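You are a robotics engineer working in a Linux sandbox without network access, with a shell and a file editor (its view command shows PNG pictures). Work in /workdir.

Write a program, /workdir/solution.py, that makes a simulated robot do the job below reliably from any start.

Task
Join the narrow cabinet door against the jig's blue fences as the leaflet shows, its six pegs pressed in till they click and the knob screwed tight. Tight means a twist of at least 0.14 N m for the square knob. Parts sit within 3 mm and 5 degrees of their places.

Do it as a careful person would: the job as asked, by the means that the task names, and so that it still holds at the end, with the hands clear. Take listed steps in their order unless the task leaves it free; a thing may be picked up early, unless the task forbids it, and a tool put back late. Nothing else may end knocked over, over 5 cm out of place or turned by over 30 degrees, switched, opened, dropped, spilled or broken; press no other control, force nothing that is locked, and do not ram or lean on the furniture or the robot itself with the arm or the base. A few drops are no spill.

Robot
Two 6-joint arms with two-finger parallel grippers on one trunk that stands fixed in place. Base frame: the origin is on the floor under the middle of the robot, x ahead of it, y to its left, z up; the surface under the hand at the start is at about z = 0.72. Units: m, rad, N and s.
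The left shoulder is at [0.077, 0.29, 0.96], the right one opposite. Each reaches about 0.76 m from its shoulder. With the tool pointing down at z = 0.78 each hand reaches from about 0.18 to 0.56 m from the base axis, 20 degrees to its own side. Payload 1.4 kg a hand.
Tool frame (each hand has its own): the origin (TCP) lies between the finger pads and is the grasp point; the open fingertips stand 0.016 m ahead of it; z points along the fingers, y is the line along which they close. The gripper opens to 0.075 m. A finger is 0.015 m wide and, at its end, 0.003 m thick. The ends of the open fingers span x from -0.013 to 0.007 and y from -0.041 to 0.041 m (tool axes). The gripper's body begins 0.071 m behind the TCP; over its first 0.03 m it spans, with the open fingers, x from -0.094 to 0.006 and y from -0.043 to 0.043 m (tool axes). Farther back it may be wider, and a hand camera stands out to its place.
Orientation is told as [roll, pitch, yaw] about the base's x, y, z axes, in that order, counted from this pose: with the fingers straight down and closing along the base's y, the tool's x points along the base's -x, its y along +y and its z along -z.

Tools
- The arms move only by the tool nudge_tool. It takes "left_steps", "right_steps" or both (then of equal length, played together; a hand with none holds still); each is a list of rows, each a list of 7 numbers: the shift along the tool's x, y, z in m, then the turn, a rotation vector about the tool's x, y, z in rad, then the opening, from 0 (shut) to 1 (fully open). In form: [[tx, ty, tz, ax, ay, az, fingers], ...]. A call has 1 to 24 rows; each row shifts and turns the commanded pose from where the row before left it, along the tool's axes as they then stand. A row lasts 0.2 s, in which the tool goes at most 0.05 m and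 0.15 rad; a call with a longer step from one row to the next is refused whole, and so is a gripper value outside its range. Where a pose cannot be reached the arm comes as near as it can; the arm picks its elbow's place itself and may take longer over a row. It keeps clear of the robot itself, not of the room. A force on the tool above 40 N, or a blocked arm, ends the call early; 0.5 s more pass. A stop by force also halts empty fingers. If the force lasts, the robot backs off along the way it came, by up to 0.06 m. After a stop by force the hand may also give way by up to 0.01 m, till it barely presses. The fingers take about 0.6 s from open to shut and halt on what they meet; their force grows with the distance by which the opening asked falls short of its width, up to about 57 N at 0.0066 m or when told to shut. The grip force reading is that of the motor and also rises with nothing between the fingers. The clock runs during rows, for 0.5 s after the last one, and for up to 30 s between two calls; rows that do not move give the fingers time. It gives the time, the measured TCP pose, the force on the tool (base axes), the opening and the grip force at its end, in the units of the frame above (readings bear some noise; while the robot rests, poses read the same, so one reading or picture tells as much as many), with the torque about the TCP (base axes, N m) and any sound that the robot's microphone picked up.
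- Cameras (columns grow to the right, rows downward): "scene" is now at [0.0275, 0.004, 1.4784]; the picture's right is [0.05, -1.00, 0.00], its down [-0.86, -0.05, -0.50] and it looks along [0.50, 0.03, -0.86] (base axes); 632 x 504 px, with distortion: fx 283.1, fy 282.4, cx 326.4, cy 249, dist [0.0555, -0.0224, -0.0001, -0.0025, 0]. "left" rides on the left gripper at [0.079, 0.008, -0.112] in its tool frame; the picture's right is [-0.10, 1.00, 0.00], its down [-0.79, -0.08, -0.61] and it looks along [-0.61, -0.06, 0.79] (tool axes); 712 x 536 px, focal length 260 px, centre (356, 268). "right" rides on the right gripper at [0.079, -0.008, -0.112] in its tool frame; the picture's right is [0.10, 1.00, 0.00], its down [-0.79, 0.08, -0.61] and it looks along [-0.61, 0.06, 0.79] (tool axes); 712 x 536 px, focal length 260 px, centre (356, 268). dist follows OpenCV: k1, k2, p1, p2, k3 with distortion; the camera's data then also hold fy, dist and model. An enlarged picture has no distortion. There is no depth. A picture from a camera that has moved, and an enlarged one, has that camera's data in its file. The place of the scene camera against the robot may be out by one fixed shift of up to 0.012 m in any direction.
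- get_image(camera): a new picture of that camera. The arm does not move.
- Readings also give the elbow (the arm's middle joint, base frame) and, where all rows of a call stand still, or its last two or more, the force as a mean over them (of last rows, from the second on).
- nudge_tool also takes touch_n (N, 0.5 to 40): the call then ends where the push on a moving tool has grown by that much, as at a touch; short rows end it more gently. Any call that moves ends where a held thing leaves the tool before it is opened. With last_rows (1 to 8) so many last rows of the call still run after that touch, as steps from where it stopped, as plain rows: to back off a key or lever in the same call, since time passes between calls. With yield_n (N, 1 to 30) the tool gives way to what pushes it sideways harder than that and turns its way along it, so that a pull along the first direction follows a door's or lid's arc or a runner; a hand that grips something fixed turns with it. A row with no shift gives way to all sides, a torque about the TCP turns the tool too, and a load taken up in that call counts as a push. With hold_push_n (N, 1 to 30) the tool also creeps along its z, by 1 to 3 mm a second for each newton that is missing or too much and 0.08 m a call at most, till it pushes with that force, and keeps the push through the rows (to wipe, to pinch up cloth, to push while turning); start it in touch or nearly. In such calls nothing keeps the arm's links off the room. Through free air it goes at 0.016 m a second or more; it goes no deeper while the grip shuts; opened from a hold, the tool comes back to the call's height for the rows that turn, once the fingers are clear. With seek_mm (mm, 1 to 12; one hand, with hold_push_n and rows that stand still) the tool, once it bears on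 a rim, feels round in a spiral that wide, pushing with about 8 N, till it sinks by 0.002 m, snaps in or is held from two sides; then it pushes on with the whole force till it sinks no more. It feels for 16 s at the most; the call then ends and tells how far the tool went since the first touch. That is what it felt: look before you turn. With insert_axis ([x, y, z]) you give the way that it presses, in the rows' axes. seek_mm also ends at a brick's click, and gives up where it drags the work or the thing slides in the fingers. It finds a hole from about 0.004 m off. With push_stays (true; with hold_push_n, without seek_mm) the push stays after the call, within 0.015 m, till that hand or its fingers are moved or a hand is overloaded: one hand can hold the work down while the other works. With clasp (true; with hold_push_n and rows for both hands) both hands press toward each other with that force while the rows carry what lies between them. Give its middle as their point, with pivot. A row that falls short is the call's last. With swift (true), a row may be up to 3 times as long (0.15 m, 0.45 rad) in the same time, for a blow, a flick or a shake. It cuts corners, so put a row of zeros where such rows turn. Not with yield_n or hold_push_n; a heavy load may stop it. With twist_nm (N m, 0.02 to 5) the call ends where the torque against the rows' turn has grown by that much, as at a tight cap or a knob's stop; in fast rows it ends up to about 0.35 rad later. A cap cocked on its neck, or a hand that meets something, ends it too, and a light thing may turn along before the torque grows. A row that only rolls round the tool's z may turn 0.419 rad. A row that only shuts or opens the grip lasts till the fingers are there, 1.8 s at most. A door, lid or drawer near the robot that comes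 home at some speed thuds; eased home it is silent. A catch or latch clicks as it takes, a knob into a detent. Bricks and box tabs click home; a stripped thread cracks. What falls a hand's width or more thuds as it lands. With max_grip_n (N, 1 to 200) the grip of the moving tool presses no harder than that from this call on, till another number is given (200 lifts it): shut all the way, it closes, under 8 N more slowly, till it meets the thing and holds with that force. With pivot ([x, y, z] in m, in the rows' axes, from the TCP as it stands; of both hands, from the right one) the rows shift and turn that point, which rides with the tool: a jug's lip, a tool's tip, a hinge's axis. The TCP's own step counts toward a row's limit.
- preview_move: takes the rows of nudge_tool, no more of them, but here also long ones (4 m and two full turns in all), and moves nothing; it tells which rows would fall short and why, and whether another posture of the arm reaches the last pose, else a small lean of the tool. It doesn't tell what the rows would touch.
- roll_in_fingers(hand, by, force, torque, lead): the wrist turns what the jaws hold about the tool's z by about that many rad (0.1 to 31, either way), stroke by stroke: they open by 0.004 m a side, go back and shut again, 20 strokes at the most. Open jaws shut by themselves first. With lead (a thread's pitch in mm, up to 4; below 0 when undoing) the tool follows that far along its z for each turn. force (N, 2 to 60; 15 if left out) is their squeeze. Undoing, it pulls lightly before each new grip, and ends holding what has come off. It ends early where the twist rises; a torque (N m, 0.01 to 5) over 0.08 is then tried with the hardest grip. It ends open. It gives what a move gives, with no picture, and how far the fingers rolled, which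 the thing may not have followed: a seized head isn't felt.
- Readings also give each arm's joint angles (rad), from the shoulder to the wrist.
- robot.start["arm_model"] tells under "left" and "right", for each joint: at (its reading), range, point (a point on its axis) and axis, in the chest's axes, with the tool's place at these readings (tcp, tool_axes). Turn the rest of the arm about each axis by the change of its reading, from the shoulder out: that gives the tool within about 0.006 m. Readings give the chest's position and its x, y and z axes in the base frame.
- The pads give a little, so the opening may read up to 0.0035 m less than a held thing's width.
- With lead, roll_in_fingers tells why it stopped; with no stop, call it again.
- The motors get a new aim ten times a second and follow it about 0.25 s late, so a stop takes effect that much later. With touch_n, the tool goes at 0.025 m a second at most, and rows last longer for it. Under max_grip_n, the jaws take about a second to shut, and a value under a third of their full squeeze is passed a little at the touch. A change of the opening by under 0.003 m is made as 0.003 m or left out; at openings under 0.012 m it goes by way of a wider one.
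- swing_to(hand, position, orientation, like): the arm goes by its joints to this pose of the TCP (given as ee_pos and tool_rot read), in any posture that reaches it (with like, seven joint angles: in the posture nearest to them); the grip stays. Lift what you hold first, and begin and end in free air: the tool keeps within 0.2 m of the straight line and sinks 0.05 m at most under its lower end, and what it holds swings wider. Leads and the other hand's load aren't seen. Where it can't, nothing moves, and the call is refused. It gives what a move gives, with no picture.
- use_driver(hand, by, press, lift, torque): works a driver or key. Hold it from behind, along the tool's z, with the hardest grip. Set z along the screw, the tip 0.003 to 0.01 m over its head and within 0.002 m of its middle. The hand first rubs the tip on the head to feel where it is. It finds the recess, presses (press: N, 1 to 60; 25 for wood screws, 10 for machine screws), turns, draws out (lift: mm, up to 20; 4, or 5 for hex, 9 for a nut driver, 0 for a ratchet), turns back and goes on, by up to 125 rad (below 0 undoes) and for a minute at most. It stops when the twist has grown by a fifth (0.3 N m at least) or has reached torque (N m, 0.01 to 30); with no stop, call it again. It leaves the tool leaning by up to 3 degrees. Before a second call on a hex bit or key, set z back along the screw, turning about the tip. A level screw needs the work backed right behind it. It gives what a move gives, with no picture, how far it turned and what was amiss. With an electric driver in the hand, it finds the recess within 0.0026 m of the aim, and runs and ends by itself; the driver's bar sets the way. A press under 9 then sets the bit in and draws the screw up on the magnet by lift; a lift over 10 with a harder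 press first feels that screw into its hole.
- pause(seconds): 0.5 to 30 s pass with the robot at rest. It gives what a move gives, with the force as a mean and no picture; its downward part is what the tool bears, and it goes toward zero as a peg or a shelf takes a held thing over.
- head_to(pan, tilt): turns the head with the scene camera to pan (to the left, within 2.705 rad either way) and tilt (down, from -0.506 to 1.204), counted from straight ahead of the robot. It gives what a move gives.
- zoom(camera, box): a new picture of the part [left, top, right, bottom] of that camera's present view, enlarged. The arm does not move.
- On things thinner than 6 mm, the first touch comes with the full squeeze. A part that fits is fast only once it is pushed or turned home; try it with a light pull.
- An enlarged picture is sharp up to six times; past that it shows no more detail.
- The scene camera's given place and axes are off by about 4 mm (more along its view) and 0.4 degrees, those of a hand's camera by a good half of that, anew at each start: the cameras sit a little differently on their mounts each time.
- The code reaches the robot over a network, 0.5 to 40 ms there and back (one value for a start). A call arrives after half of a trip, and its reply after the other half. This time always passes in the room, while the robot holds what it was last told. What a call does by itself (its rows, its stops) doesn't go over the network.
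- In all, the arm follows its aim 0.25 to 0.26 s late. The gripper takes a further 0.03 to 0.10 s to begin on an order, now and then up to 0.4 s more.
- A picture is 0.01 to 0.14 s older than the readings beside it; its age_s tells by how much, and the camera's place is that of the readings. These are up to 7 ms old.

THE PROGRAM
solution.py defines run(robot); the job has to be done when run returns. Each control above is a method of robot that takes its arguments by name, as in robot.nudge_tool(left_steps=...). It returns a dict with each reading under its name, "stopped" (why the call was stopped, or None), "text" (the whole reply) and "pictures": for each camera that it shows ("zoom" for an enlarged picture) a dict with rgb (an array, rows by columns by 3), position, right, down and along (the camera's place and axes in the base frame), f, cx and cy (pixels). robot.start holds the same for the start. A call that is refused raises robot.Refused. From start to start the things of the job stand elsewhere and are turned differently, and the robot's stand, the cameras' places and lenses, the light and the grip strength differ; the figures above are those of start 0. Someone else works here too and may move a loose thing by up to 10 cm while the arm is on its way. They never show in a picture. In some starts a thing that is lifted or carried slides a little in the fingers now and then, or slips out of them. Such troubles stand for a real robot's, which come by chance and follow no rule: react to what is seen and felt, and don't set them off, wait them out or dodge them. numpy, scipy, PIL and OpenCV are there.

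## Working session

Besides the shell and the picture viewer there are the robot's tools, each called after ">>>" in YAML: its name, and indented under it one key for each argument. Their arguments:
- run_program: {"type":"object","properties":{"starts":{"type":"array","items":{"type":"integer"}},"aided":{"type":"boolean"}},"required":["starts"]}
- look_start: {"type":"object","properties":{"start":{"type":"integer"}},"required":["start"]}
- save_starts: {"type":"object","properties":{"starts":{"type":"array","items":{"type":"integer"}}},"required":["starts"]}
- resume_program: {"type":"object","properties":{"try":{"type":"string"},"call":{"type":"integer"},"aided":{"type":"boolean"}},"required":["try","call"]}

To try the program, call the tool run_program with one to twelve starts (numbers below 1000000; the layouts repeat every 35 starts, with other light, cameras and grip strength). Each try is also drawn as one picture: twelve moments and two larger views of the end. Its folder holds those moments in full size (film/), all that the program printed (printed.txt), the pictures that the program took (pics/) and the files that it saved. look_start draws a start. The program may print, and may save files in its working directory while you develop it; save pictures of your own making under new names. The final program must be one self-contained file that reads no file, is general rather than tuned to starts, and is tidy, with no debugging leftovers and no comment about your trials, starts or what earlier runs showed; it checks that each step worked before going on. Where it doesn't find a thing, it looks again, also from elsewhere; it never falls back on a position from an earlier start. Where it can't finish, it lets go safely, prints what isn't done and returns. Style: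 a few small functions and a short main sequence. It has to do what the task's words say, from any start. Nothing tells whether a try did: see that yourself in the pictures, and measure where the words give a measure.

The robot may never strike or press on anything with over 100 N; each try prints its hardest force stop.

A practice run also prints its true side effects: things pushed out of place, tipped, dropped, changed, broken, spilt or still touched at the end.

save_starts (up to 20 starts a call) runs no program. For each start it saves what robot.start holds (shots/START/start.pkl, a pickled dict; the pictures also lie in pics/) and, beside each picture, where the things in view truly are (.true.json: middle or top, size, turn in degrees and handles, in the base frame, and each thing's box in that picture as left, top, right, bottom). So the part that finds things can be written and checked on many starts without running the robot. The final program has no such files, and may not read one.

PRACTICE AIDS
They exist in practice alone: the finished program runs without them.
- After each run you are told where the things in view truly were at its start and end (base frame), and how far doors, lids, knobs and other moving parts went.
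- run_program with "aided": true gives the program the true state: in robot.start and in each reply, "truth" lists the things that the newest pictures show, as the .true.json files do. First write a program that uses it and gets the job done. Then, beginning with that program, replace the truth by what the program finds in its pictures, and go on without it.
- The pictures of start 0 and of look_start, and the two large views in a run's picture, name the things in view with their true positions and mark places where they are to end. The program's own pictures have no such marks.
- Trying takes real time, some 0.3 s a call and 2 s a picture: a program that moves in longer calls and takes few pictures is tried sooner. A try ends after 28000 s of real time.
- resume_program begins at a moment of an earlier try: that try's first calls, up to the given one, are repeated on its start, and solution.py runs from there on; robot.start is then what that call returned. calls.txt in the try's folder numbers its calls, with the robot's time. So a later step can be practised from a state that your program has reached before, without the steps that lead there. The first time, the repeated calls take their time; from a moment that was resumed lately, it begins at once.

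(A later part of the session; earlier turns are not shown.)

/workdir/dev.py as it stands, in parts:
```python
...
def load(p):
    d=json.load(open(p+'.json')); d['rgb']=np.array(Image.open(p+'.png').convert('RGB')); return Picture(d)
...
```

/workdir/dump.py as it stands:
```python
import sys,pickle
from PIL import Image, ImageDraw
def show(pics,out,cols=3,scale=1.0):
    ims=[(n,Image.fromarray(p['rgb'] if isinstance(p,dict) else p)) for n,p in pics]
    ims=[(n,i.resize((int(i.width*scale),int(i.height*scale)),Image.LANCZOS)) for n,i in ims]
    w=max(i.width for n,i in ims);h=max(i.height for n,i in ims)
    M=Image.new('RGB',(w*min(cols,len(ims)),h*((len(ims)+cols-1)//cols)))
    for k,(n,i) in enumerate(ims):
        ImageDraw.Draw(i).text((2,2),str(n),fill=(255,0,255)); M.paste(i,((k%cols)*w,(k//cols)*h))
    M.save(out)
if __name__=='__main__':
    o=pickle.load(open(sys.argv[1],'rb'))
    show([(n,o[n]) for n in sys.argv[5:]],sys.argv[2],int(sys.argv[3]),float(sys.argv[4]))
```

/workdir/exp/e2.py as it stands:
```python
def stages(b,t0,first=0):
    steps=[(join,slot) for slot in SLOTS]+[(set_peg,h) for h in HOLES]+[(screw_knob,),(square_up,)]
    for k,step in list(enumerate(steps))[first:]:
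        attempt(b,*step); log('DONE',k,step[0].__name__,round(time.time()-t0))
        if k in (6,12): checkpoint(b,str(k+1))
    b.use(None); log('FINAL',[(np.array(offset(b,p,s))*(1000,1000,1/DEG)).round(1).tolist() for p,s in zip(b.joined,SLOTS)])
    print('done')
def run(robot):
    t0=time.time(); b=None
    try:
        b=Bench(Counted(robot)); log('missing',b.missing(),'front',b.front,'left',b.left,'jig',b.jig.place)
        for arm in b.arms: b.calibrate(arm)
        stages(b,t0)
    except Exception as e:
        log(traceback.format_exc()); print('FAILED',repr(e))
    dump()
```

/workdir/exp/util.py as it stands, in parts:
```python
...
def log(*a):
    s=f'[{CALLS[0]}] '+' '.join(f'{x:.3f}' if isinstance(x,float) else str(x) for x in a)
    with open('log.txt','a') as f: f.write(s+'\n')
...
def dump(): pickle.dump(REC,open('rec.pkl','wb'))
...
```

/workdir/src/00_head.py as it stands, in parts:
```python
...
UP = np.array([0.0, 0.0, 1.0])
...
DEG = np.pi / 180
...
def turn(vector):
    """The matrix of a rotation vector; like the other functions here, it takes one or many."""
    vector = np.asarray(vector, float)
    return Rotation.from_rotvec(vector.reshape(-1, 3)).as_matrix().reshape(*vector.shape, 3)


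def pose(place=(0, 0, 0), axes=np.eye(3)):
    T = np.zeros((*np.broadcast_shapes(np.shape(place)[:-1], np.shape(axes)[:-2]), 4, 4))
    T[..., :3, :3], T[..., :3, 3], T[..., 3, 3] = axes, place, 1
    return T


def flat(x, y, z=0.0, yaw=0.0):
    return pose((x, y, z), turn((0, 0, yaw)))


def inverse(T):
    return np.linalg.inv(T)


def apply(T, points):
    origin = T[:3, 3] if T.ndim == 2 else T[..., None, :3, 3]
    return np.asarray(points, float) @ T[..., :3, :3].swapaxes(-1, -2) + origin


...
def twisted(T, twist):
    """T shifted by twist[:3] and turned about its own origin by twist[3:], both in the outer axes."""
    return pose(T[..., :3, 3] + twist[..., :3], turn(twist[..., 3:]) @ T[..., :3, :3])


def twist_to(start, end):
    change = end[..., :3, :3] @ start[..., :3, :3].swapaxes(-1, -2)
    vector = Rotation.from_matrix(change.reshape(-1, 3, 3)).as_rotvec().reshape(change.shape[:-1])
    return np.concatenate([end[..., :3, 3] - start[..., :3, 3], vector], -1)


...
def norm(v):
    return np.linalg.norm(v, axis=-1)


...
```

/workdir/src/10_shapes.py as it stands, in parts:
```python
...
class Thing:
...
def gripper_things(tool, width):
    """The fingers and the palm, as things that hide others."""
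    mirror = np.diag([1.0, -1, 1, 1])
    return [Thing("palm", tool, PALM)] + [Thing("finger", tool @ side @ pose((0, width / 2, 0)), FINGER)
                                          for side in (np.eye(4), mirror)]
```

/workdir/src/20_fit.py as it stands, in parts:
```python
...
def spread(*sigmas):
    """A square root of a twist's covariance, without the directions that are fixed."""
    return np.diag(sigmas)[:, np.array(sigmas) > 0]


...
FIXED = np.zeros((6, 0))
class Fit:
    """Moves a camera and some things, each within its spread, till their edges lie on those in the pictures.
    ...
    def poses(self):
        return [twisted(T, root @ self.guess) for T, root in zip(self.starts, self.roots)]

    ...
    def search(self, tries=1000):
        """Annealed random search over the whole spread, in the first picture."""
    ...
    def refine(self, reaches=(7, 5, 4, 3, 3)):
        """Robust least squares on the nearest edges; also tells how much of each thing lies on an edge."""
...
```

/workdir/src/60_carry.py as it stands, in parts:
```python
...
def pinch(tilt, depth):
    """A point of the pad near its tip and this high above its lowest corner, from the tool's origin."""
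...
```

View /tmp/m.png

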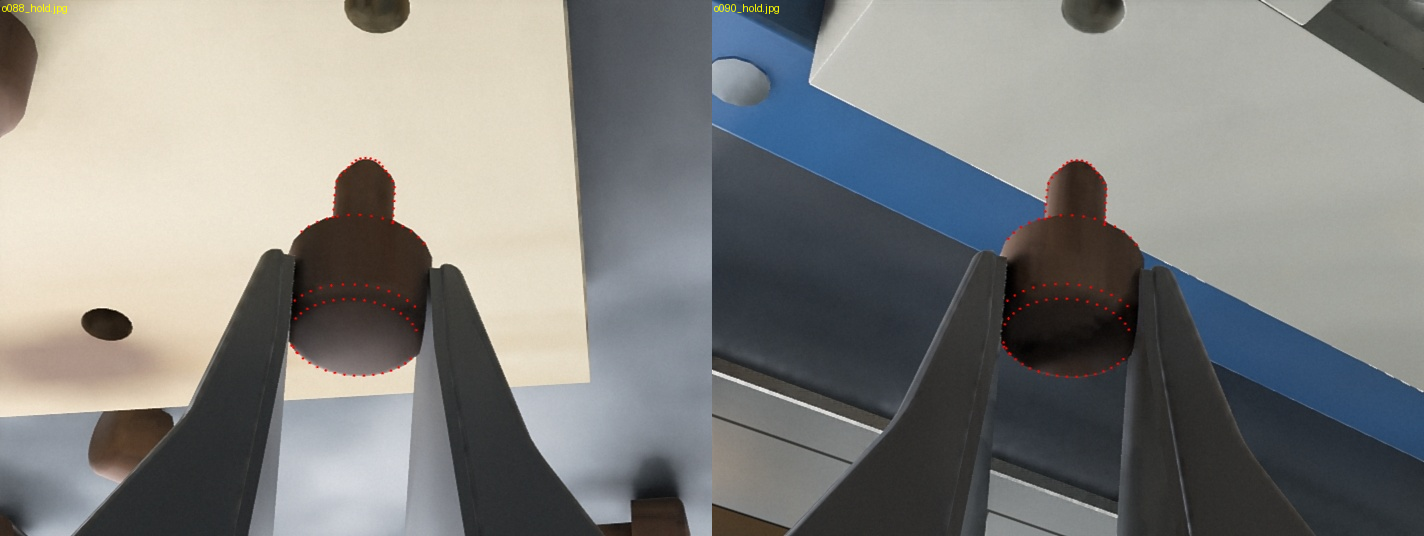

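```bash
cd /workdir; cat > mk_holds.py <<'EOF'
"""dataset of first hold pictures with grasp-time holds"""
exec(open('dev.py').read())
import re
out=[]
for run in ['041_start%d'%n for n in (1,4,5,6,8,9,13)]:
    R=pickle.load(open(f'runs/{run}/rec.pkl','rb')); cp=pickle.load(open(f'runs/{run}/cp_7.pkl','rb'))
    pics=sorted(glob.glob(f'runs/{run}/pics/*.png'),key=lambda f:int(os.path.basename(f).split('_')[0]))
    L=open(f'runs/{run}/log.txt').read().split('\n'); g=None
    for l in L:
        m=re.match(r'\[(\d+)\] grasp (\w+) (peg|knob) \[(.*?)\] tilt (\S+) miss \[(.*?)\]',l)
        if m: g=m
        h=re.match(r'\[(\d+)\] o\d+ hold (peg|knob)',l)
        if h and g and int(h[1])-int(g[1])<5:
            c=int(g[1]); r=[x for x in R if x['call']<=c][-1]; side=g[2]; miss=np.array(g[6].split(),float)*np.r_[[.001]*3,[DEG]*3]
            target=twisted(r['pose'],-miss); tilt=np.arcsin(-target[2,0]); yaw=np.arctan2(target[1,1],target[0,1])-np.pi/2
            z=float(g[4].split()[2]); standing=z>0.735
            point=target[:3,3]+turn((0,0,yaw))@pinch(tilt,0.007 if g[3]=='knob' else 0.004 if standing else 0.0056)
            if g[3]=='knob': cands=[flat(*point-0.021*UP,yaw)]
            elif standing: cands=[flat(*point-0.001*UP,yaw)]
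            else: cands=[flat(*point,yaw+k*np.pi)@pose(axes=turn((0,-np.pi/2,0)))@pose((0,0,-0.0036)) for k in (0,1)]
            read=[x for x in R if x['call']<=int(h[1])][-1]['read']; arm=cp['arms'][side=='right']
            want=(read@arm['mount'])[:3,3]
            p=min((p for p in pics if 'zoom' in p),key=lambda p:norm(np.array(json.load(open(p[:-4]+'.json'))['position'])-want)+1e-6*abs(int(os.path.basename(p).split('_')[0])-int(h[1])))
            Ts=[inverse(r['pose'])@T for T in cands]
            for T in Ts: T[1,3]=0
            pic=load(p[:-4]); w=0.0124 if g[3]=='peg' else .029
            fs=[Fit([pic],np.eye(4),arm['mount'],FIXED,[(Thing(g[3],T),spread(.001,.0005,.001,.02,.06,.02))],gripper_things(np.eye(4),w)).search().refine() for T in Ts]
            k=int(np.argmax([f.matches[0] for f in fs]))
            if fs[k].matches[0]>0.7: out.append(dict(run=run,kind=g[3],standing=standing,tilt=round(tilt/DEG),pic=p[:-4],mount=arm['mount'],T=Ts[k],T1=fs[k].poses()[1],w=w))
            g=None
pickle.dump(out,open('holds.pkl','wb')); print(len(out))
EOF
python mk_holds.py
cat > t_hold.py <<'EOF'
exec(open('dev.py').read())
D=pickle.load(open('holds.pkl','rb'))
def depth(d,pic):
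    f=Fit([pic],np.eye(4),d['mount'],FIXED,[(Thing(d['kind'],d['T1']),spread(.005,.002,.005,.05,.2,.05))],gripper_things(np.eye(4),d['w'])).refine((4,3,3,3,3))
    P=f.poses()[1]; e=d['mount'][:3,3]; tip=(0,0,-.017) if d['kind']=='peg' else (0,0,0)
    return (norm(P[:3,3]-e)-norm(d['T'][:3,3]-e))*1000,(norm(apply(P,tip)-e)-norm(apply(d['T'],tip)-e))*1000,twist_to(d['T'],P)[4]/DEG,f.matches[0]
for d in D:
    a=load(d['pic']); b=load(d['pic']); b.tone=cv2.GaussianBlur(b.rgb.astype(np.float32)/130,(0,0),0.9)
    print(d['run'][4:],d['kind'],'S' if d['standing'] else 'L',d['tilt'],np.round(depth(d,a),1),np.round(depth(d,b),1))
EOF
python t_hold.py
```

```text
52
start1 peg S 30 [3.2 2.5 2.9 0.9] [3.  2.5 2.2 0.7]
start1 peg L 45 [0.6 0.6 0.1 0.9] [0.6 0.6 0.3 0.7]
start1 peg L 45 [ 1.1  1.2 -0.2  0.9] [0.7 0.7 0.3 0.6]
start1 peg L 45 [ 1.2  1.2 -0.5  0.8] [1.  1.  0.3 0.6]
start1 peg L -28 [ 0.8 -0.4  4.2  0.9] [ 0.6 -0.5  3.9  0.9]
start4 peg L 45 [-0.4 -0.5  0.2  0.9] [-0.2 -0.3 -0.1  0.8]
start4 peg L 45 [-0.  -0.1 -0.3  0.9] [-0.3 -0.3 -0.1  0.7]
start4 peg L 40 [1.3 1.3 0.  0.9] [1.  1.1 0.4 0.8]
start4 peg L 40 [ 1.8  1.9 -0.3  0.9] [1.6 1.6 0.1 0.8]
start4 peg L 20 [ 0.3  0.5 -0.3  1. ] [ 0.3  0.5 -0.4  0.9]
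start4 peg L 45 [1.  1.1 0.4 0.8] [0.4 0.5 0.8 0.6]
start4 peg L 45 [1.4 1.4 0.2 0.9] [0.7 0.8 0.6 0.6]
start4 peg L 45 [-0.4 -0.4  1.1  0.8] [-1.  -1.   1.1  0.7]
start4 peg L 45 [0.9 1.  1.1 0.8] [0.8 0.9 0.9 0.5]
start4 peg L 45 [ 1.1  1.  -0.8  0.8] [ 0.2  0.1 -0.   0.5]
start5 peg S 20 [3.1 2.7 1.8 0.8] [2.8 2.4 1.8 0.7]
start5 peg S 20 [1.7 1.4 1.5 0.9] [1.5 1.2 1.6 0.8]
start5 peg L 45 [-1.3 -1.3  0.6  0.8] [-1.7 -1.7  0.8  0.7]
start5 peg L 45 [-0.4 -0.4  1.   0.8] [-0.6 -0.6  1.1  0.7]
start5 peg L 20 [ 0.6  0.7 -0.6  1. ] [ 0.5  0.6 -0.7  1. ]
start5 peg L 45 [-0.5 -0.5  1.2  0.8] [-0.6 -0.6  0.9  0.5]
start5 peg L -28 [1.3 0.6 2.5 0.8] [1.2 0.5 2.5 0.8]
start5 peg L 10 [ 2.5  2.3 -1.   0.9] [ 2.4  2.2 -1.2  0.8]
start5 peg L -28 [2.  1.9 0.3 0.9] [1.2 0.1 3.6 0.8]
start5 peg L 30 [-0.9 -0.6 -1.2  0.9] [-0.8 -0.6 -1.1  0.9]
start5 peg L 40 [-0.6 -0.5  0.8  0.8] [-1.2 -1.2  1.2  0.5]
start5 knob L 30 [ 0.4  0.4 -0.3  1. ] [ 0.2  0.2 -0.   0.9]
start6 peg L 45 [-0.8 -1.  -3.8  0.7] [-0.4 -0.7 -4.5  0.5]
start6 peg L 45 [0.9 1.  1.1 0.8] [0.7 0.7 0.8 0.6]
start6 peg L 45 [ 0.1 -0.2 -3.5  0.8] [-0.  -0.3 -3.7  0.6]
start6 peg L -28 [ 0.1 -0.9  3.7  0.9] [ 0.  -0.9  3.5  0.8]
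start6 peg L 40 [ 1.6  1.6 -0.3  0.8] [0.5 0.5 0.  0.7]
start6 peg L 20 [ 1.1  1.4 -0.9  0.9] [ 0.9  1.1 -0.8  0.8]
start6 peg L -28 [ 2.7  2.8 -0.3  0.9] [ 2.6  2.8 -0.3  0.9]
start6 peg L 40 [-0.9 -1.1  2.   0.9] [-1.  -1.2  2.1  0.8]
start6 peg L 40 [0.7 0.7 0.2 1. ] [0.5 0.5 0.2 0.9]
start6 peg L 40 [-0.9 -1.  -0.5  0.9] [-0.5 -0.5  1.   0.5]
start8 peg S 30 [2.5 2.1 2.6 0.9] [2.2 1.8 2.3 0.8]
start8 peg S 20 [2.1 1.8 2.  0.8] [1.7 1.4 1.9 0.7]
start8 peg L 45 [-1.8 -1.9 -0.3  0.8] [-2.3 -2.3  0.2  0.6]
start8 peg L 45 [-0.  -0.1 -0.3  0.8] [-0.5 -0.5  0.   0.6]
start8 peg L 45 [ 1.   0.9 -0.2  0.8] [0.4 0.4 0.1 0.6]
start8 peg L 45 [ 0.5  0.4 -0.2  0.8] [-0.1 -0.1  0.1  0.6]
start8 peg L 45 [ 1.   1.  -0.3  0.8] [ 0.4  0.4 -0.   0.6]
start9 peg S 20 [1.1 0.8 2.1 0.8] [1.1 0.8 1.9 0.7]
start9 peg L 40 [0.4 0.4 0.4 0.8] [-0.1 -0.   0.9  0.5]
start13 peg S 40 [1.  0.3 2.7 0.9] [1.  0.2 2.8 0.8]
start13 peg L 30 [-0.8 -0.8 -0.1  0.8] [-1.2 -1.2  0.1  0.8]
start13 peg L 30 [-1.6 -1.6 -0.   0.8] [-1.9 -1.9  0.1  0.8]
start13 peg L 30 [-1.3 -1.4 -0.6  0.9] [-2.2 -2.2  0.   0.8]
start13 peg L 30 [-1.5 -1.6 -0.2  0.9] [-2.4 -2.4  0.3  0.8]
start13 peg L 30 [-1.3 -1.3 -0.   0.8] [-1.7 -1.7  0.2  0.8]
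```

```bash
cd /workdir && wc -l src/*.py exp/util.py exp/e2.py
```

```text
   85 src/00_head.py
  115 src/10_shapes.py
  196 src/20_fit.py
  226 src/30_find.py
  271 src/40_arm.py
  228 src/50_bench.py
  314 src/60_carry.py
  136 src/70_frame.py
   77 src/80_pegs.py
   79 src/85_knob.py
   23 src/89_work.py
   70 exp/util.py
   16 exp/e2.py
 1836 total
```

```bash
cd /workdir && cat src/00_head.py src/10_shapes.py src/20_fit.py
```

```text
"""Join the narrow cabinet door on its jig: frame, six pegs, knob.

The head camera finds the things; the hand cameras, matched against edge models of the things, tell where the
soft arms truly are.  Lengths are in m and angles in rad, except in the shapes, which are given in mm.
"""
import functools
import itertools
from collections import Counter, namedtuple

import cv2
import numpy as np
from scipy.linalg import block_diag
from scipy.spatial import ConvexHull
from scipy.spatial.transform import Rotation

TABLE = 0.72
BOARD = TABLE + 0.012
DOOR_TOP = BOARD + 0.019
UP = np.array([0.0, 0.0, 1.0])
FINGERS_DOWN = np.diag([-1.0, 1.0, -1.0])
RANDOM = np.random.default_rng(0)
DEG = np.pi / 180


class Trouble(Exception):
    """A step did not work out."""


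# ---------------------------------------------------------------- poses

def turn(vector):
    """The matrix of a rotation vector; like the other functions here, it takes one or many."""
    vector = np.asarray(vector, float)
    return Rotation.from_rotvec(vector.reshape(-1, 3)).as_matrix().reshape(*vector.shape, 3)


def pose(place=(0, 0, 0), axes=np.eye(3)):
    T = np.zeros((*np.broadcast_shapes(np.shape(place)[:-1], np.shape(axes)[:-2]), 4, 4))
    T[..., :3, :3], T[..., :3, 3], T[..., 3, 3] = axes, place, 1
    return T


def flat(x, y, z=0.0, yaw=0.0):
    return pose((x, y, z), turn((0, 0, yaw)))


def inverse(T):
    return np.linalg.inv(T)


def apply(T, points):
    origin = T[:3, 3] if T.ndim == 2 else T[..., None, :3, 3]
    return np.asarray(points, float) @ T[..., :3, :3].swapaxes(-1, -2) + origin


def shifted(T, by):
    return pose(T[..., :3, 3] + by, T[..., :3, :3])


def twisted(T, twist):
    """T shifted by twist[:3] and turned about its own origin by twist[3:], both in the outer axes."""
    return pose(T[..., :3, 3] + twist[..., :3], turn(twist[..., 3:]) @ T[..., :3, :3])


def twist_to(start, end):
    change = end[..., :3, :3] @ start[..., :3, :3].swapaxes(-1, -2)
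    vector = Rotation.from_matrix(change.reshape(-1, 3, 3)).as_rotvec().reshape(change.shape[:-1])
    return np.concatenate([end[..., :3, 3] - start[..., :3, 3], vector], -1)


def heading(T):
    return np.arctan2(T[..., 1, 0], T[..., 0, 0])


def wrap(angle, period=2 * np.pi):
    return (angle + period / 2) % period - period / 2


def norm(v):
    return np.linalg.norm(v, axis=-1)


def tool_axes(yaw, tilt, lean=0.0):
    """Fingers down, then pointed ahead by tilt (the camera sinks), leant sideways and turned to yaw."""
    return turn((0, 0, yaw)) @ turn((lean, 0, 0)) @ turn((0, -tilt, 0)) @ FINGERS_DOWN

# ---------------------------------------------------------------- shapes

def box(x0, x1, y0, y1, z0, z1):
    return np.array(list(itertools.product((x0, x1), (y0, y1), (z0, z1))), float)


def slab(half_x, half_y, z0, z1):
    return box(-half_x, half_x, -half_y, half_y, z0, z1)


def ring(radius, z, x=0.0, y=0.0, corners=16):
    a = np.linspace(0, 2 * np.pi, corners + 1)
    return np.c_[x + radius * np.cos(a), y + radius * np.sin(a), np.full(len(a), z)]


def lathe(*profile):
    return np.vstack([ring(radius, z, corners=20)[1:] for radius, z in profile])


class Shape:
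    """Convex solids and lines drawn on them, with points along every edge that a picture may show."""

    def __init__(self, solids, lines=(), holes=(), step=2.0, floor=-np.inf):
        self.planes, self.holes, edges = [], np.reshape(holes, (-1, 3)) / 1000, []
        for corners in solids:
            hull = ConvexHull(corners)
            self.planes.append(np.unique(hull.equations.round(5), axis=0) * (1, 1, 1, 0.001))
            faces = hull.equations[:, :3]
            for i, k in itertools.product(range(len(faces)), range(3)):
                j = hull.neighbors[i, k]
                if j > i and faces[i] @ faces[j] < 0.9995:
                    edges.append((*corners[np.delete(hull.simplices[i], k)], faces[i], faces[j]))
        for line in [*lines, *(ring(3.3, z, x, y) for x, y, z in holes)]:
            edges += [(a, b, UP, -UP) for a, b in zip(line, line[1:])]
        samples = []
        for a, b, one, other in edges:
            count = max(1, round(norm(b - a) / step))
            samples += [((a + (b - a) * (k + 0.5) / count) / 1000, (b - a) / norm(b - a), one, other) for k in range(count)]
        samples = np.array(samples)
        self.skin = samples[np.unique((samples[:, 0] * 500 / step).round(), axis=0, return_index=True)[1], 0]
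        self.points, self.tangents, self.one, self.other = samples[samples[:, 0, 2] > floor].transpose(1, 0, 2)
        self.gaps = step / 1000 / (np.arange(len(self.points)) * 0.618034 % 1 + 0.001)
        self.creases = (self.one * self.other).sum(1) < 0.85
        self.solids = [corners / 1000 for corners in solids]
        self.radius = norm(self.points).max()
        corners = np.vstack([self.points, *self.solids])
        self.bounds = corners.min(0), corners.max(0)

    def outline(self, eye):
        """Which points lie on a crease or on the silhouette, seen from the eye."""
        rays = eye - self.points
        one, other = (rays * self.one).sum(1) > 0, (rays * self.other).sum(1) > 0
        return (one != other) | (self.creases & one)

    def hides(self, points, eye):
        hidden = np.zeros(len(points), bool)
        for planes in self.planes:
            near = points @ planes[:, :3].T + planes[:, 3] + 2e-4
            rise = planes[:, :3] @ eye + planes[:, 3] + 2e-4 - near
            t = -near / np.where(np.abs(rise) < 1e-12, 1e-12, rise)
            hidden |= np.where(rise < 0, t, 0).max(1).clip(0) < np.where(rise >= 0, t, 1).min(1).clip(max=1)
        return hidden

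    def distance(self, points):
        """A lower bound on how far the points are from the shape; below zero inside."""
        return np.min([(points @ planes[:, :3].T + planes[:, 3]).max(-1) for planes in self.planes], 0)


RAIL_SOLIDS = [slab(23, 20, 0, 19), np.vstack([slab(41.5, 14, 6.2, 12.8), slab(45.2, 10.4, 7.6, 11.4)])]
RAIL_HOLES = [ring(3.3, 12.8, x) for x in (-35, 35)]
LEANING = pose(axes=turn((0, 27 * DEG, 0)))
LEAFLET_LINES = [apply(LEANING, [(0, y, 10), (0, y, 271)]) for y in range(-200, 201, 100)] + [
    apply(LEANING, [(0, -200, z), (0, 200, z)]) for z in (10, 97, 184)]
SHAPES = {
    "leaflet": Shape([apply(LEANING, box(0, 1, -211, 211, 0, 297))], LEAFLET_LINES, step=8),
    "jig": Shape([box(-165, 20, -350, 24, 0, 12), box(0, 20, -350, 24, 12, 24.3), box(-165, 0, 0, 24, 12, 24.3)],
                 [ring(4, 24.3, x, y) for x, y in ((11, 13), (11, -165), (11, -335), (-144.5, 13))], step=4),
    "stile": Shape([slab(21, 165, 0, 19)], holes=[(-9, y, 19) for y in (-145, 0, 145)], step=3, floor=0),
    "rail": Shape(RAIL_SOLIDS, RAIL_HOLES, floor=0),
    "knob rail": Shape(RAIL_SOLIDS + [lathe((2.4, 19), (2.4, 29.8), (1.4, 31.2))], RAIL_HOLES, floor=0),
    "panel": Shape([slab(22.5, 52, 0, 9), np.vstack([slab(27, 52, 6.3, 12.7), slab(29, 50, 7.8, 11.3)]),
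                    np.vstack([slab(19, 47.6, 12.7, 12.7), slab(11.6, 39.7, 18.7, 19)])], floor=0),
    "knob": Shape([np.vstack([slab(14.9, 13.7, 16.8, 23.9), slab(13.7, 14.9, 16.8, 23.9), slab(13.7, 13.7, 15.6, 25.1)]),
                   lathe((10.1, 0), (10.1, 2.1), (5.7, 5.3)), lathe((5.7, 5.3), (5.7, 15.6))], step=1.5),
    "holder": Shape([slab(45, 66, 0, 18)], holes=[(x, y, 18) for x in (-25, 25) for y in (-46, 0, 46)], step=3, floor=0),
    "peg": Shape([lathe((7, -5), (7, 3.3), (6.2, 4.4), (3, 5)), lathe((1.7, -17), (3, -14.6), (3, -5))], step=1),
}


class Thing:
    def __init__(self, kind, T, shape=None):
        self.kind, self.pose, self.shape = kind, T, shape or SHAPES[kind]
        self.match = 0.0

    @property
    def place(self):
        return self.pose[:3, 3]


FINGER = Shape([np.vstack([box(-6, 6.5, -0.5, 3.8, 16.5, 16.5), box(-24, 7, -0.5, 7, -6, -6)]),
                np.vstack([box(-24, 7, -0.5, 7, -6, -6), box(-75, 8, -0.5, 30, -62, -62)])])
TIP_OUTLINE = np.array([(6.1, 43.3, -6), (5.5, 40.7, 14.6), (5.5, 39.6, 16), (5.5, 37.5, 14.9), (-5.2, 37.5, 14.5),
                        (-23.2, 37.5, -6)])
OPEN_TIPS = Shape([], [TIP_OUTLINE, TIP_OUTLINE * (1, -1, 1)], step=0.6)
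TRUNK = Thing("trunk", np.eye(4), Shape([box(-100, 152, -500, 500, 900, 930)], step=100))
PALM = Shape([box(-96, 9, -62, 62, -200, -56)])


def gripper_things(tool, width):
    """The fingers and the palm, as things that hide others."""
    mirror = np.diag([1.0, -1, 1, 1])
    return [Thing("palm", tool, PALM)] + [Thing("finger", tool @ side @ pose((0, width / 2, 0)), FINGER)
                                          for side in (np.eye(4), mirror)]


# ---------------------------------------------------------------- matching shapes to pictures

def facing_of(normals):
    return np.round(np.arctan2(normals[..., 1], normals[..., 0]) * 8 / np.pi).astype(int) % 8


def gradients(tone):
    """The slope of the colour that changes most, and for eight directions whether it faces about that way."""
    dx, dy = (cv2.Sobel(tone, cv2.CV_32F, *order) / 8 for order in ((1, 0), (0, 1)))
    channel = (dx ** 2 + dy ** 2).argmax(2)[..., None]
    dx, dy = (np.take_along_axis(d, channel, 2)[..., 0] for d in (dx, dy))
    angle = np.arctan2(dy, dx)
    return dx, dy, [np.abs(wrap(angle - k * np.pi / 8, np.pi)) < 0.36 for k in range(8)]


class Picture:
    def __init__(self, data):
        self.rgb, self.f, self.centre = data["rgb"], data["f"], np.array([data["cx"], data["cy"]])
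        self.size = np.array(self.rgb.shape[1::-1])
        self.told = pose(data["position"],
                         Rotation.from_matrix(np.c_[data["right"], data["down"], data["along"]]).as_matrix())
        self.tone = cv2.GaussianBlur(np.log(self.rgb.astype(np.float32) + 40), (0, 0), 0.9)

    def distances(self):
        """For each of eight directions, how many pixels it is to the next edge that faces about that way."""
        dx, dy, facing = gradients(self.tone)
        edges = cv2.Canny(np.int16(dx * 8000), np.int16(dy * 8000), 120, 240, L2gradient=True) > 0
        return np.array([cv2.distanceTransform(np.uint8(~(edges & way)), cv2.DIST_L2, 3) for way in facing])

    def pixels(self, camera, points):
        seen = apply(inverse(camera), points)
        return seen[..., :2] / seen[..., 2:].clip(0.005) * self.f + self.centre

    def within(self, pixels, margin=3):
        return ((pixels > margin) & (pixels < self.size - 1 - margin)).all(-1)

    def find_edges(self, pixels, normals, reach):
        """How far along its normal each pixel lies from the likeliest edge, and how strong that edge is."""
        steps = np.arange(-reach - 2.0, reach + 3)
        line = pixels[:, None] + normals[:, None] * steps[:, None]
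        along = normals[:, None, ::-1] * (1, -1)
        profile = sum(cv2.remap(self.tone, (line + along * k).astype(np.float32), None, cv2.INTER_LINEAR,
                                borderMode=cv2.BORDER_REPLICATE) for k in (-1.5, 0, 1.5)) / 3
        slope = norm(profile[:, 2:] - profile[:, :-2]) / 2
        before, here, after = slope[:, :-2], slope[:, 1:-1], slope[:, 2:]
        merit = np.sqrt(here) * (here > before) * (here >= after) * np.exp(-0.8 * (steps[2:-2] / reach) ** 2)
        best = np.arange(len(pixels)), merit.argmax(1)
        bend = np.minimum(before[best] - 2 * here[best] + after[best], -1e-9)
        return steps[2:-2][best[1]] + ((before[best] - after[best]) / bend / 2).clip(-1, 1), here[best] * (merit[best] > 0)


def spread(*sigmas):
    """A square root of a twist's covariance, without the directions that are fixed."""
    return np.diag(sigmas)[:, np.array(sigmas) > 0]


def sliding(shift, angle):
    return spread(shift, shift, 0, 0, 0, angle)


FIXED = np.zeros((6, 0))


class Fit:
    """Moves a camera and some things, each within its spread, till their edges lie on those in the pictures.

    The camera sits at `mount` on a carrier; `loose` pairs things with spreads; `cover` only hides edges.  The
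    things of the `group` may besides move as one, within the spread `play`.
    """

    def __init__(self, pictures, carrier, mount, doubt, loose, cover=(), group=(), play=FIXED):
        self.pictures, self.mount, self.cover, self.group = pictures, mount, list(cover), list(group)
        self.things = [thing for thing, _ in loose]
        self.starts = [carrier] + [thing.pose for thing in self.things]
        roots = block_diag(doubt, play, *[root for _, root in loose])
        doubt, self.play, *roots = roots.reshape(len(loose) + 2, 6, -1)
        self.roots = [doubt] + [root + self.shared(thing) for root, thing in zip(roots, self.things)]
        self.guess = np.zeros(doubt.shape[1])
        self.information = np.eye(doubt.shape[1])
        self.matches, self.overall = [0.0] * len(self.things), 0.0

    def shared(self, thing):
        """The spread that the thing has from its group."""
        if thing not in self.group:
            return 0.0
        lever = thing.place - np.mean([member.place for member in self.group], 0)
        return np.vstack([self.play[:3] + np.cross(self.play[3:].T, lever).T, self.play[3:]])

    def poses(self):
        return [twisted(T, root @ self.guess) for T, root in zip(self.starts, self.roots)]

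    def move_group(self):
        for thing, T in [(thing, twisted(thing.pose, self.shared(thing) @ self.guess)) for thing in self.group]:
            thing.pose = T

    def visible(self):
        carrier, *poses = self.poses()
        eye = (carrier @ self.mount)[:3, 3]
        blockers = [(t.shape, T) for t, T in zip(self.things, poses)] + [(t.shape, t.pose) for t in self.cover]
        result = []
        for thing, T in zip(self.things, poses):
            chosen = np.flatnonzero(thing.shape.outline(apply(inverse(T), eye)))
            sight = (T[:3, 3] - eye) / norm(T[:3, 3] - eye)
            for shape, at in blockers:
                if norm(np.cross(at[:3, 3] - eye, sight)) < shape.radius + 2 * thing.shape.radius:
                    back = inverse(at)
                    chosen = chosen[~shape.hides(apply(back @ T, thing.shape.points[chosen]), apply(back, eye))]
            result.append(chosen)
        return result

    def project(self, picture, visible):
        """Pixels, normals, sizes of a mm in pixels, owners and derivatives by the guess of the edge points."""
        carrier, *poses = self.poses()
        camera, parts = carrier @ self.mount, []
        for k, (thing, T, chosen) in enumerate(zip(self.things, poses, visible)):
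            points = apply(T, thing.shape.points[chosen])
            seen = apply(inverse(camera), points)
            depth = seen[:, 2:].clip(0.005)
            by_place = (camera[:3, :2].T - (seen[:, :2] / depth)[..., None] * camera[:3, 2]) * (picture.f / depth)[..., None]
            tangents = np.einsum("nij,nj->ni", by_place, thing.shape.tangents[chosen] @ T[:3, :3].T)
            slope = 0
            for index, origin, sign in ((0, carrier, -1), (k + 1, T, 1)):
                by_turn = np.cross((points - origin[:3, 3])[:, None], by_place)
                slope = slope + sign * np.concatenate([by_place, by_turn], 2) @ self.roots[index]
            pixels = picture.pixels(camera, points)
            keep = picture.within(pixels) & (seen[:, 2] > 0.02) & (norm(tangents) * thing.shape.gaps[chosen] > 3)
            normals = tangents[:, ::-1] * (1, -1) / norm(tangents).clip(1e-9)[:, None]
            parts.append([a[keep] for a in (pixels, normals, picture.f / depth[:, 0] / 1000, np.full(len(keep), k), slope)])
        return [np.concatenate(column) for column in zip(*parts)]

    def search(self, tries=1000):
        """Annealed random search over the whole spread, in the first picture."""
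        picture = self.pictures[0]
        pixels, normals, _, owner, slope = self.project(picture, self.visible())
        if len(pixels) < 10:
            return self
        share = np.bincount(owner)[owner] ** -0.5
        some = RANDOM.choice(len(pixels), min(300, len(pixels)), replace=False, p=share / share.sum())
        pixels, normals, slope = pixels[some], normals[some], slope[some]
        facing, distances = facing_of(normals), picture.distances
        across = np.einsum("ni,nik->nk", normals, slope)
        stiffness = across.T @ across / len(across)
        guesses = RANDOM.normal(size=(tries, len(self.guess))) * 1.3
        guesses[0] = self.guess
        for blur in np.geomspace(max(3.0, np.trace(stiffness) ** 0.5 / 2.5), 2, 9):
            moved = pixels + ((guesses - self.guess) @ slope.reshape(-1, len(self.guess)).T).reshape(tries, -1, 2)
            column, row = moved.clip(0, picture.size - 1).round().astype(int).transpose(2, 0, 1)
            closeness = np.exp(-0.5 * (distances[facing, row, column] / blur) ** 2).mean(1)
            score = 70 * closeness - 0.5 * (guesses ** 2).sum(1)
            best = guesses[score.argmax()]
            odds = np.exp((score - score.max()) / 2.5)
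            step = np.linalg.cholesky(np.linalg.inv(4 * np.eye(len(best)) + 1.5 * stiffness / blur ** 2))
            guesses = guesses[RANDOM.choice(tries, tries, p=odds / odds.sum())] + RANDOM.normal(size=guesses.shape) @ step.T
            guesses[0] = best
        self.guess = best
        return self

    def refine(self, reaches=(7, 5, 4, 3, 3)):
        """Robust least squares on the nearest edges; also tells how much of each thing lies on an edge."""
        for count, reach in enumerate(reaches):
            if count % 2 == 0:
                visible = self.visible()
            rows = []
            for picture in self.pictures:
                pixels, normals, scale, owner, slope = self.project(picture, visible)
                if len(pixels):
                    offset, strength = picture.find_edges(pixels, normals, reach)
                    rows.append((offset, strength, np.hypot(0.5, 0.15 * scale), owner, np.einsum("ni,nik->nk", normals, slope)))
            if not rows:
                return self
            offset, strength, noise, owner, slope = (np.concatenate(column) for column in zip(*rows))
            trust = ((strength - 0.012) / 0.025).clip(0, 1)
            change = np.zeros_like(self.guess)
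            for _ in range(4):
                miss = offset - slope @ change
                weight = trust / (noise ** 2 + miss ** 2 * (3 / reach) ** 2) / 6
                self.information = np.eye(len(change)) + slope.T @ (slope * weight[:, None])
                change = np.linalg.solve(self.information, slope.T @ (weight * offset) - self.guess)
            self.guess = self.guess + change
        on_edge = (strength > 0.018) & (np.abs(offset - slope @ change) < 2 * noise)
        self.matches = [on_edge[owner == k].sum() / max(20, (owner == k).sum()) for k in range(len(self.things))]
        self.overall = on_edge.sum() / max(60, len(on_edge))
        return self

    def keep(self):
        """Gives the things their fitted poses and returns the carrier's."""
        carrier, *poses = self.poses()
        for thing, T, match in zip(self.things, poses, self.matches):
            thing.pose, thing.match = T, match
        return carrier

    def kept(self):
        self.keep()
        return self.things[0]
```

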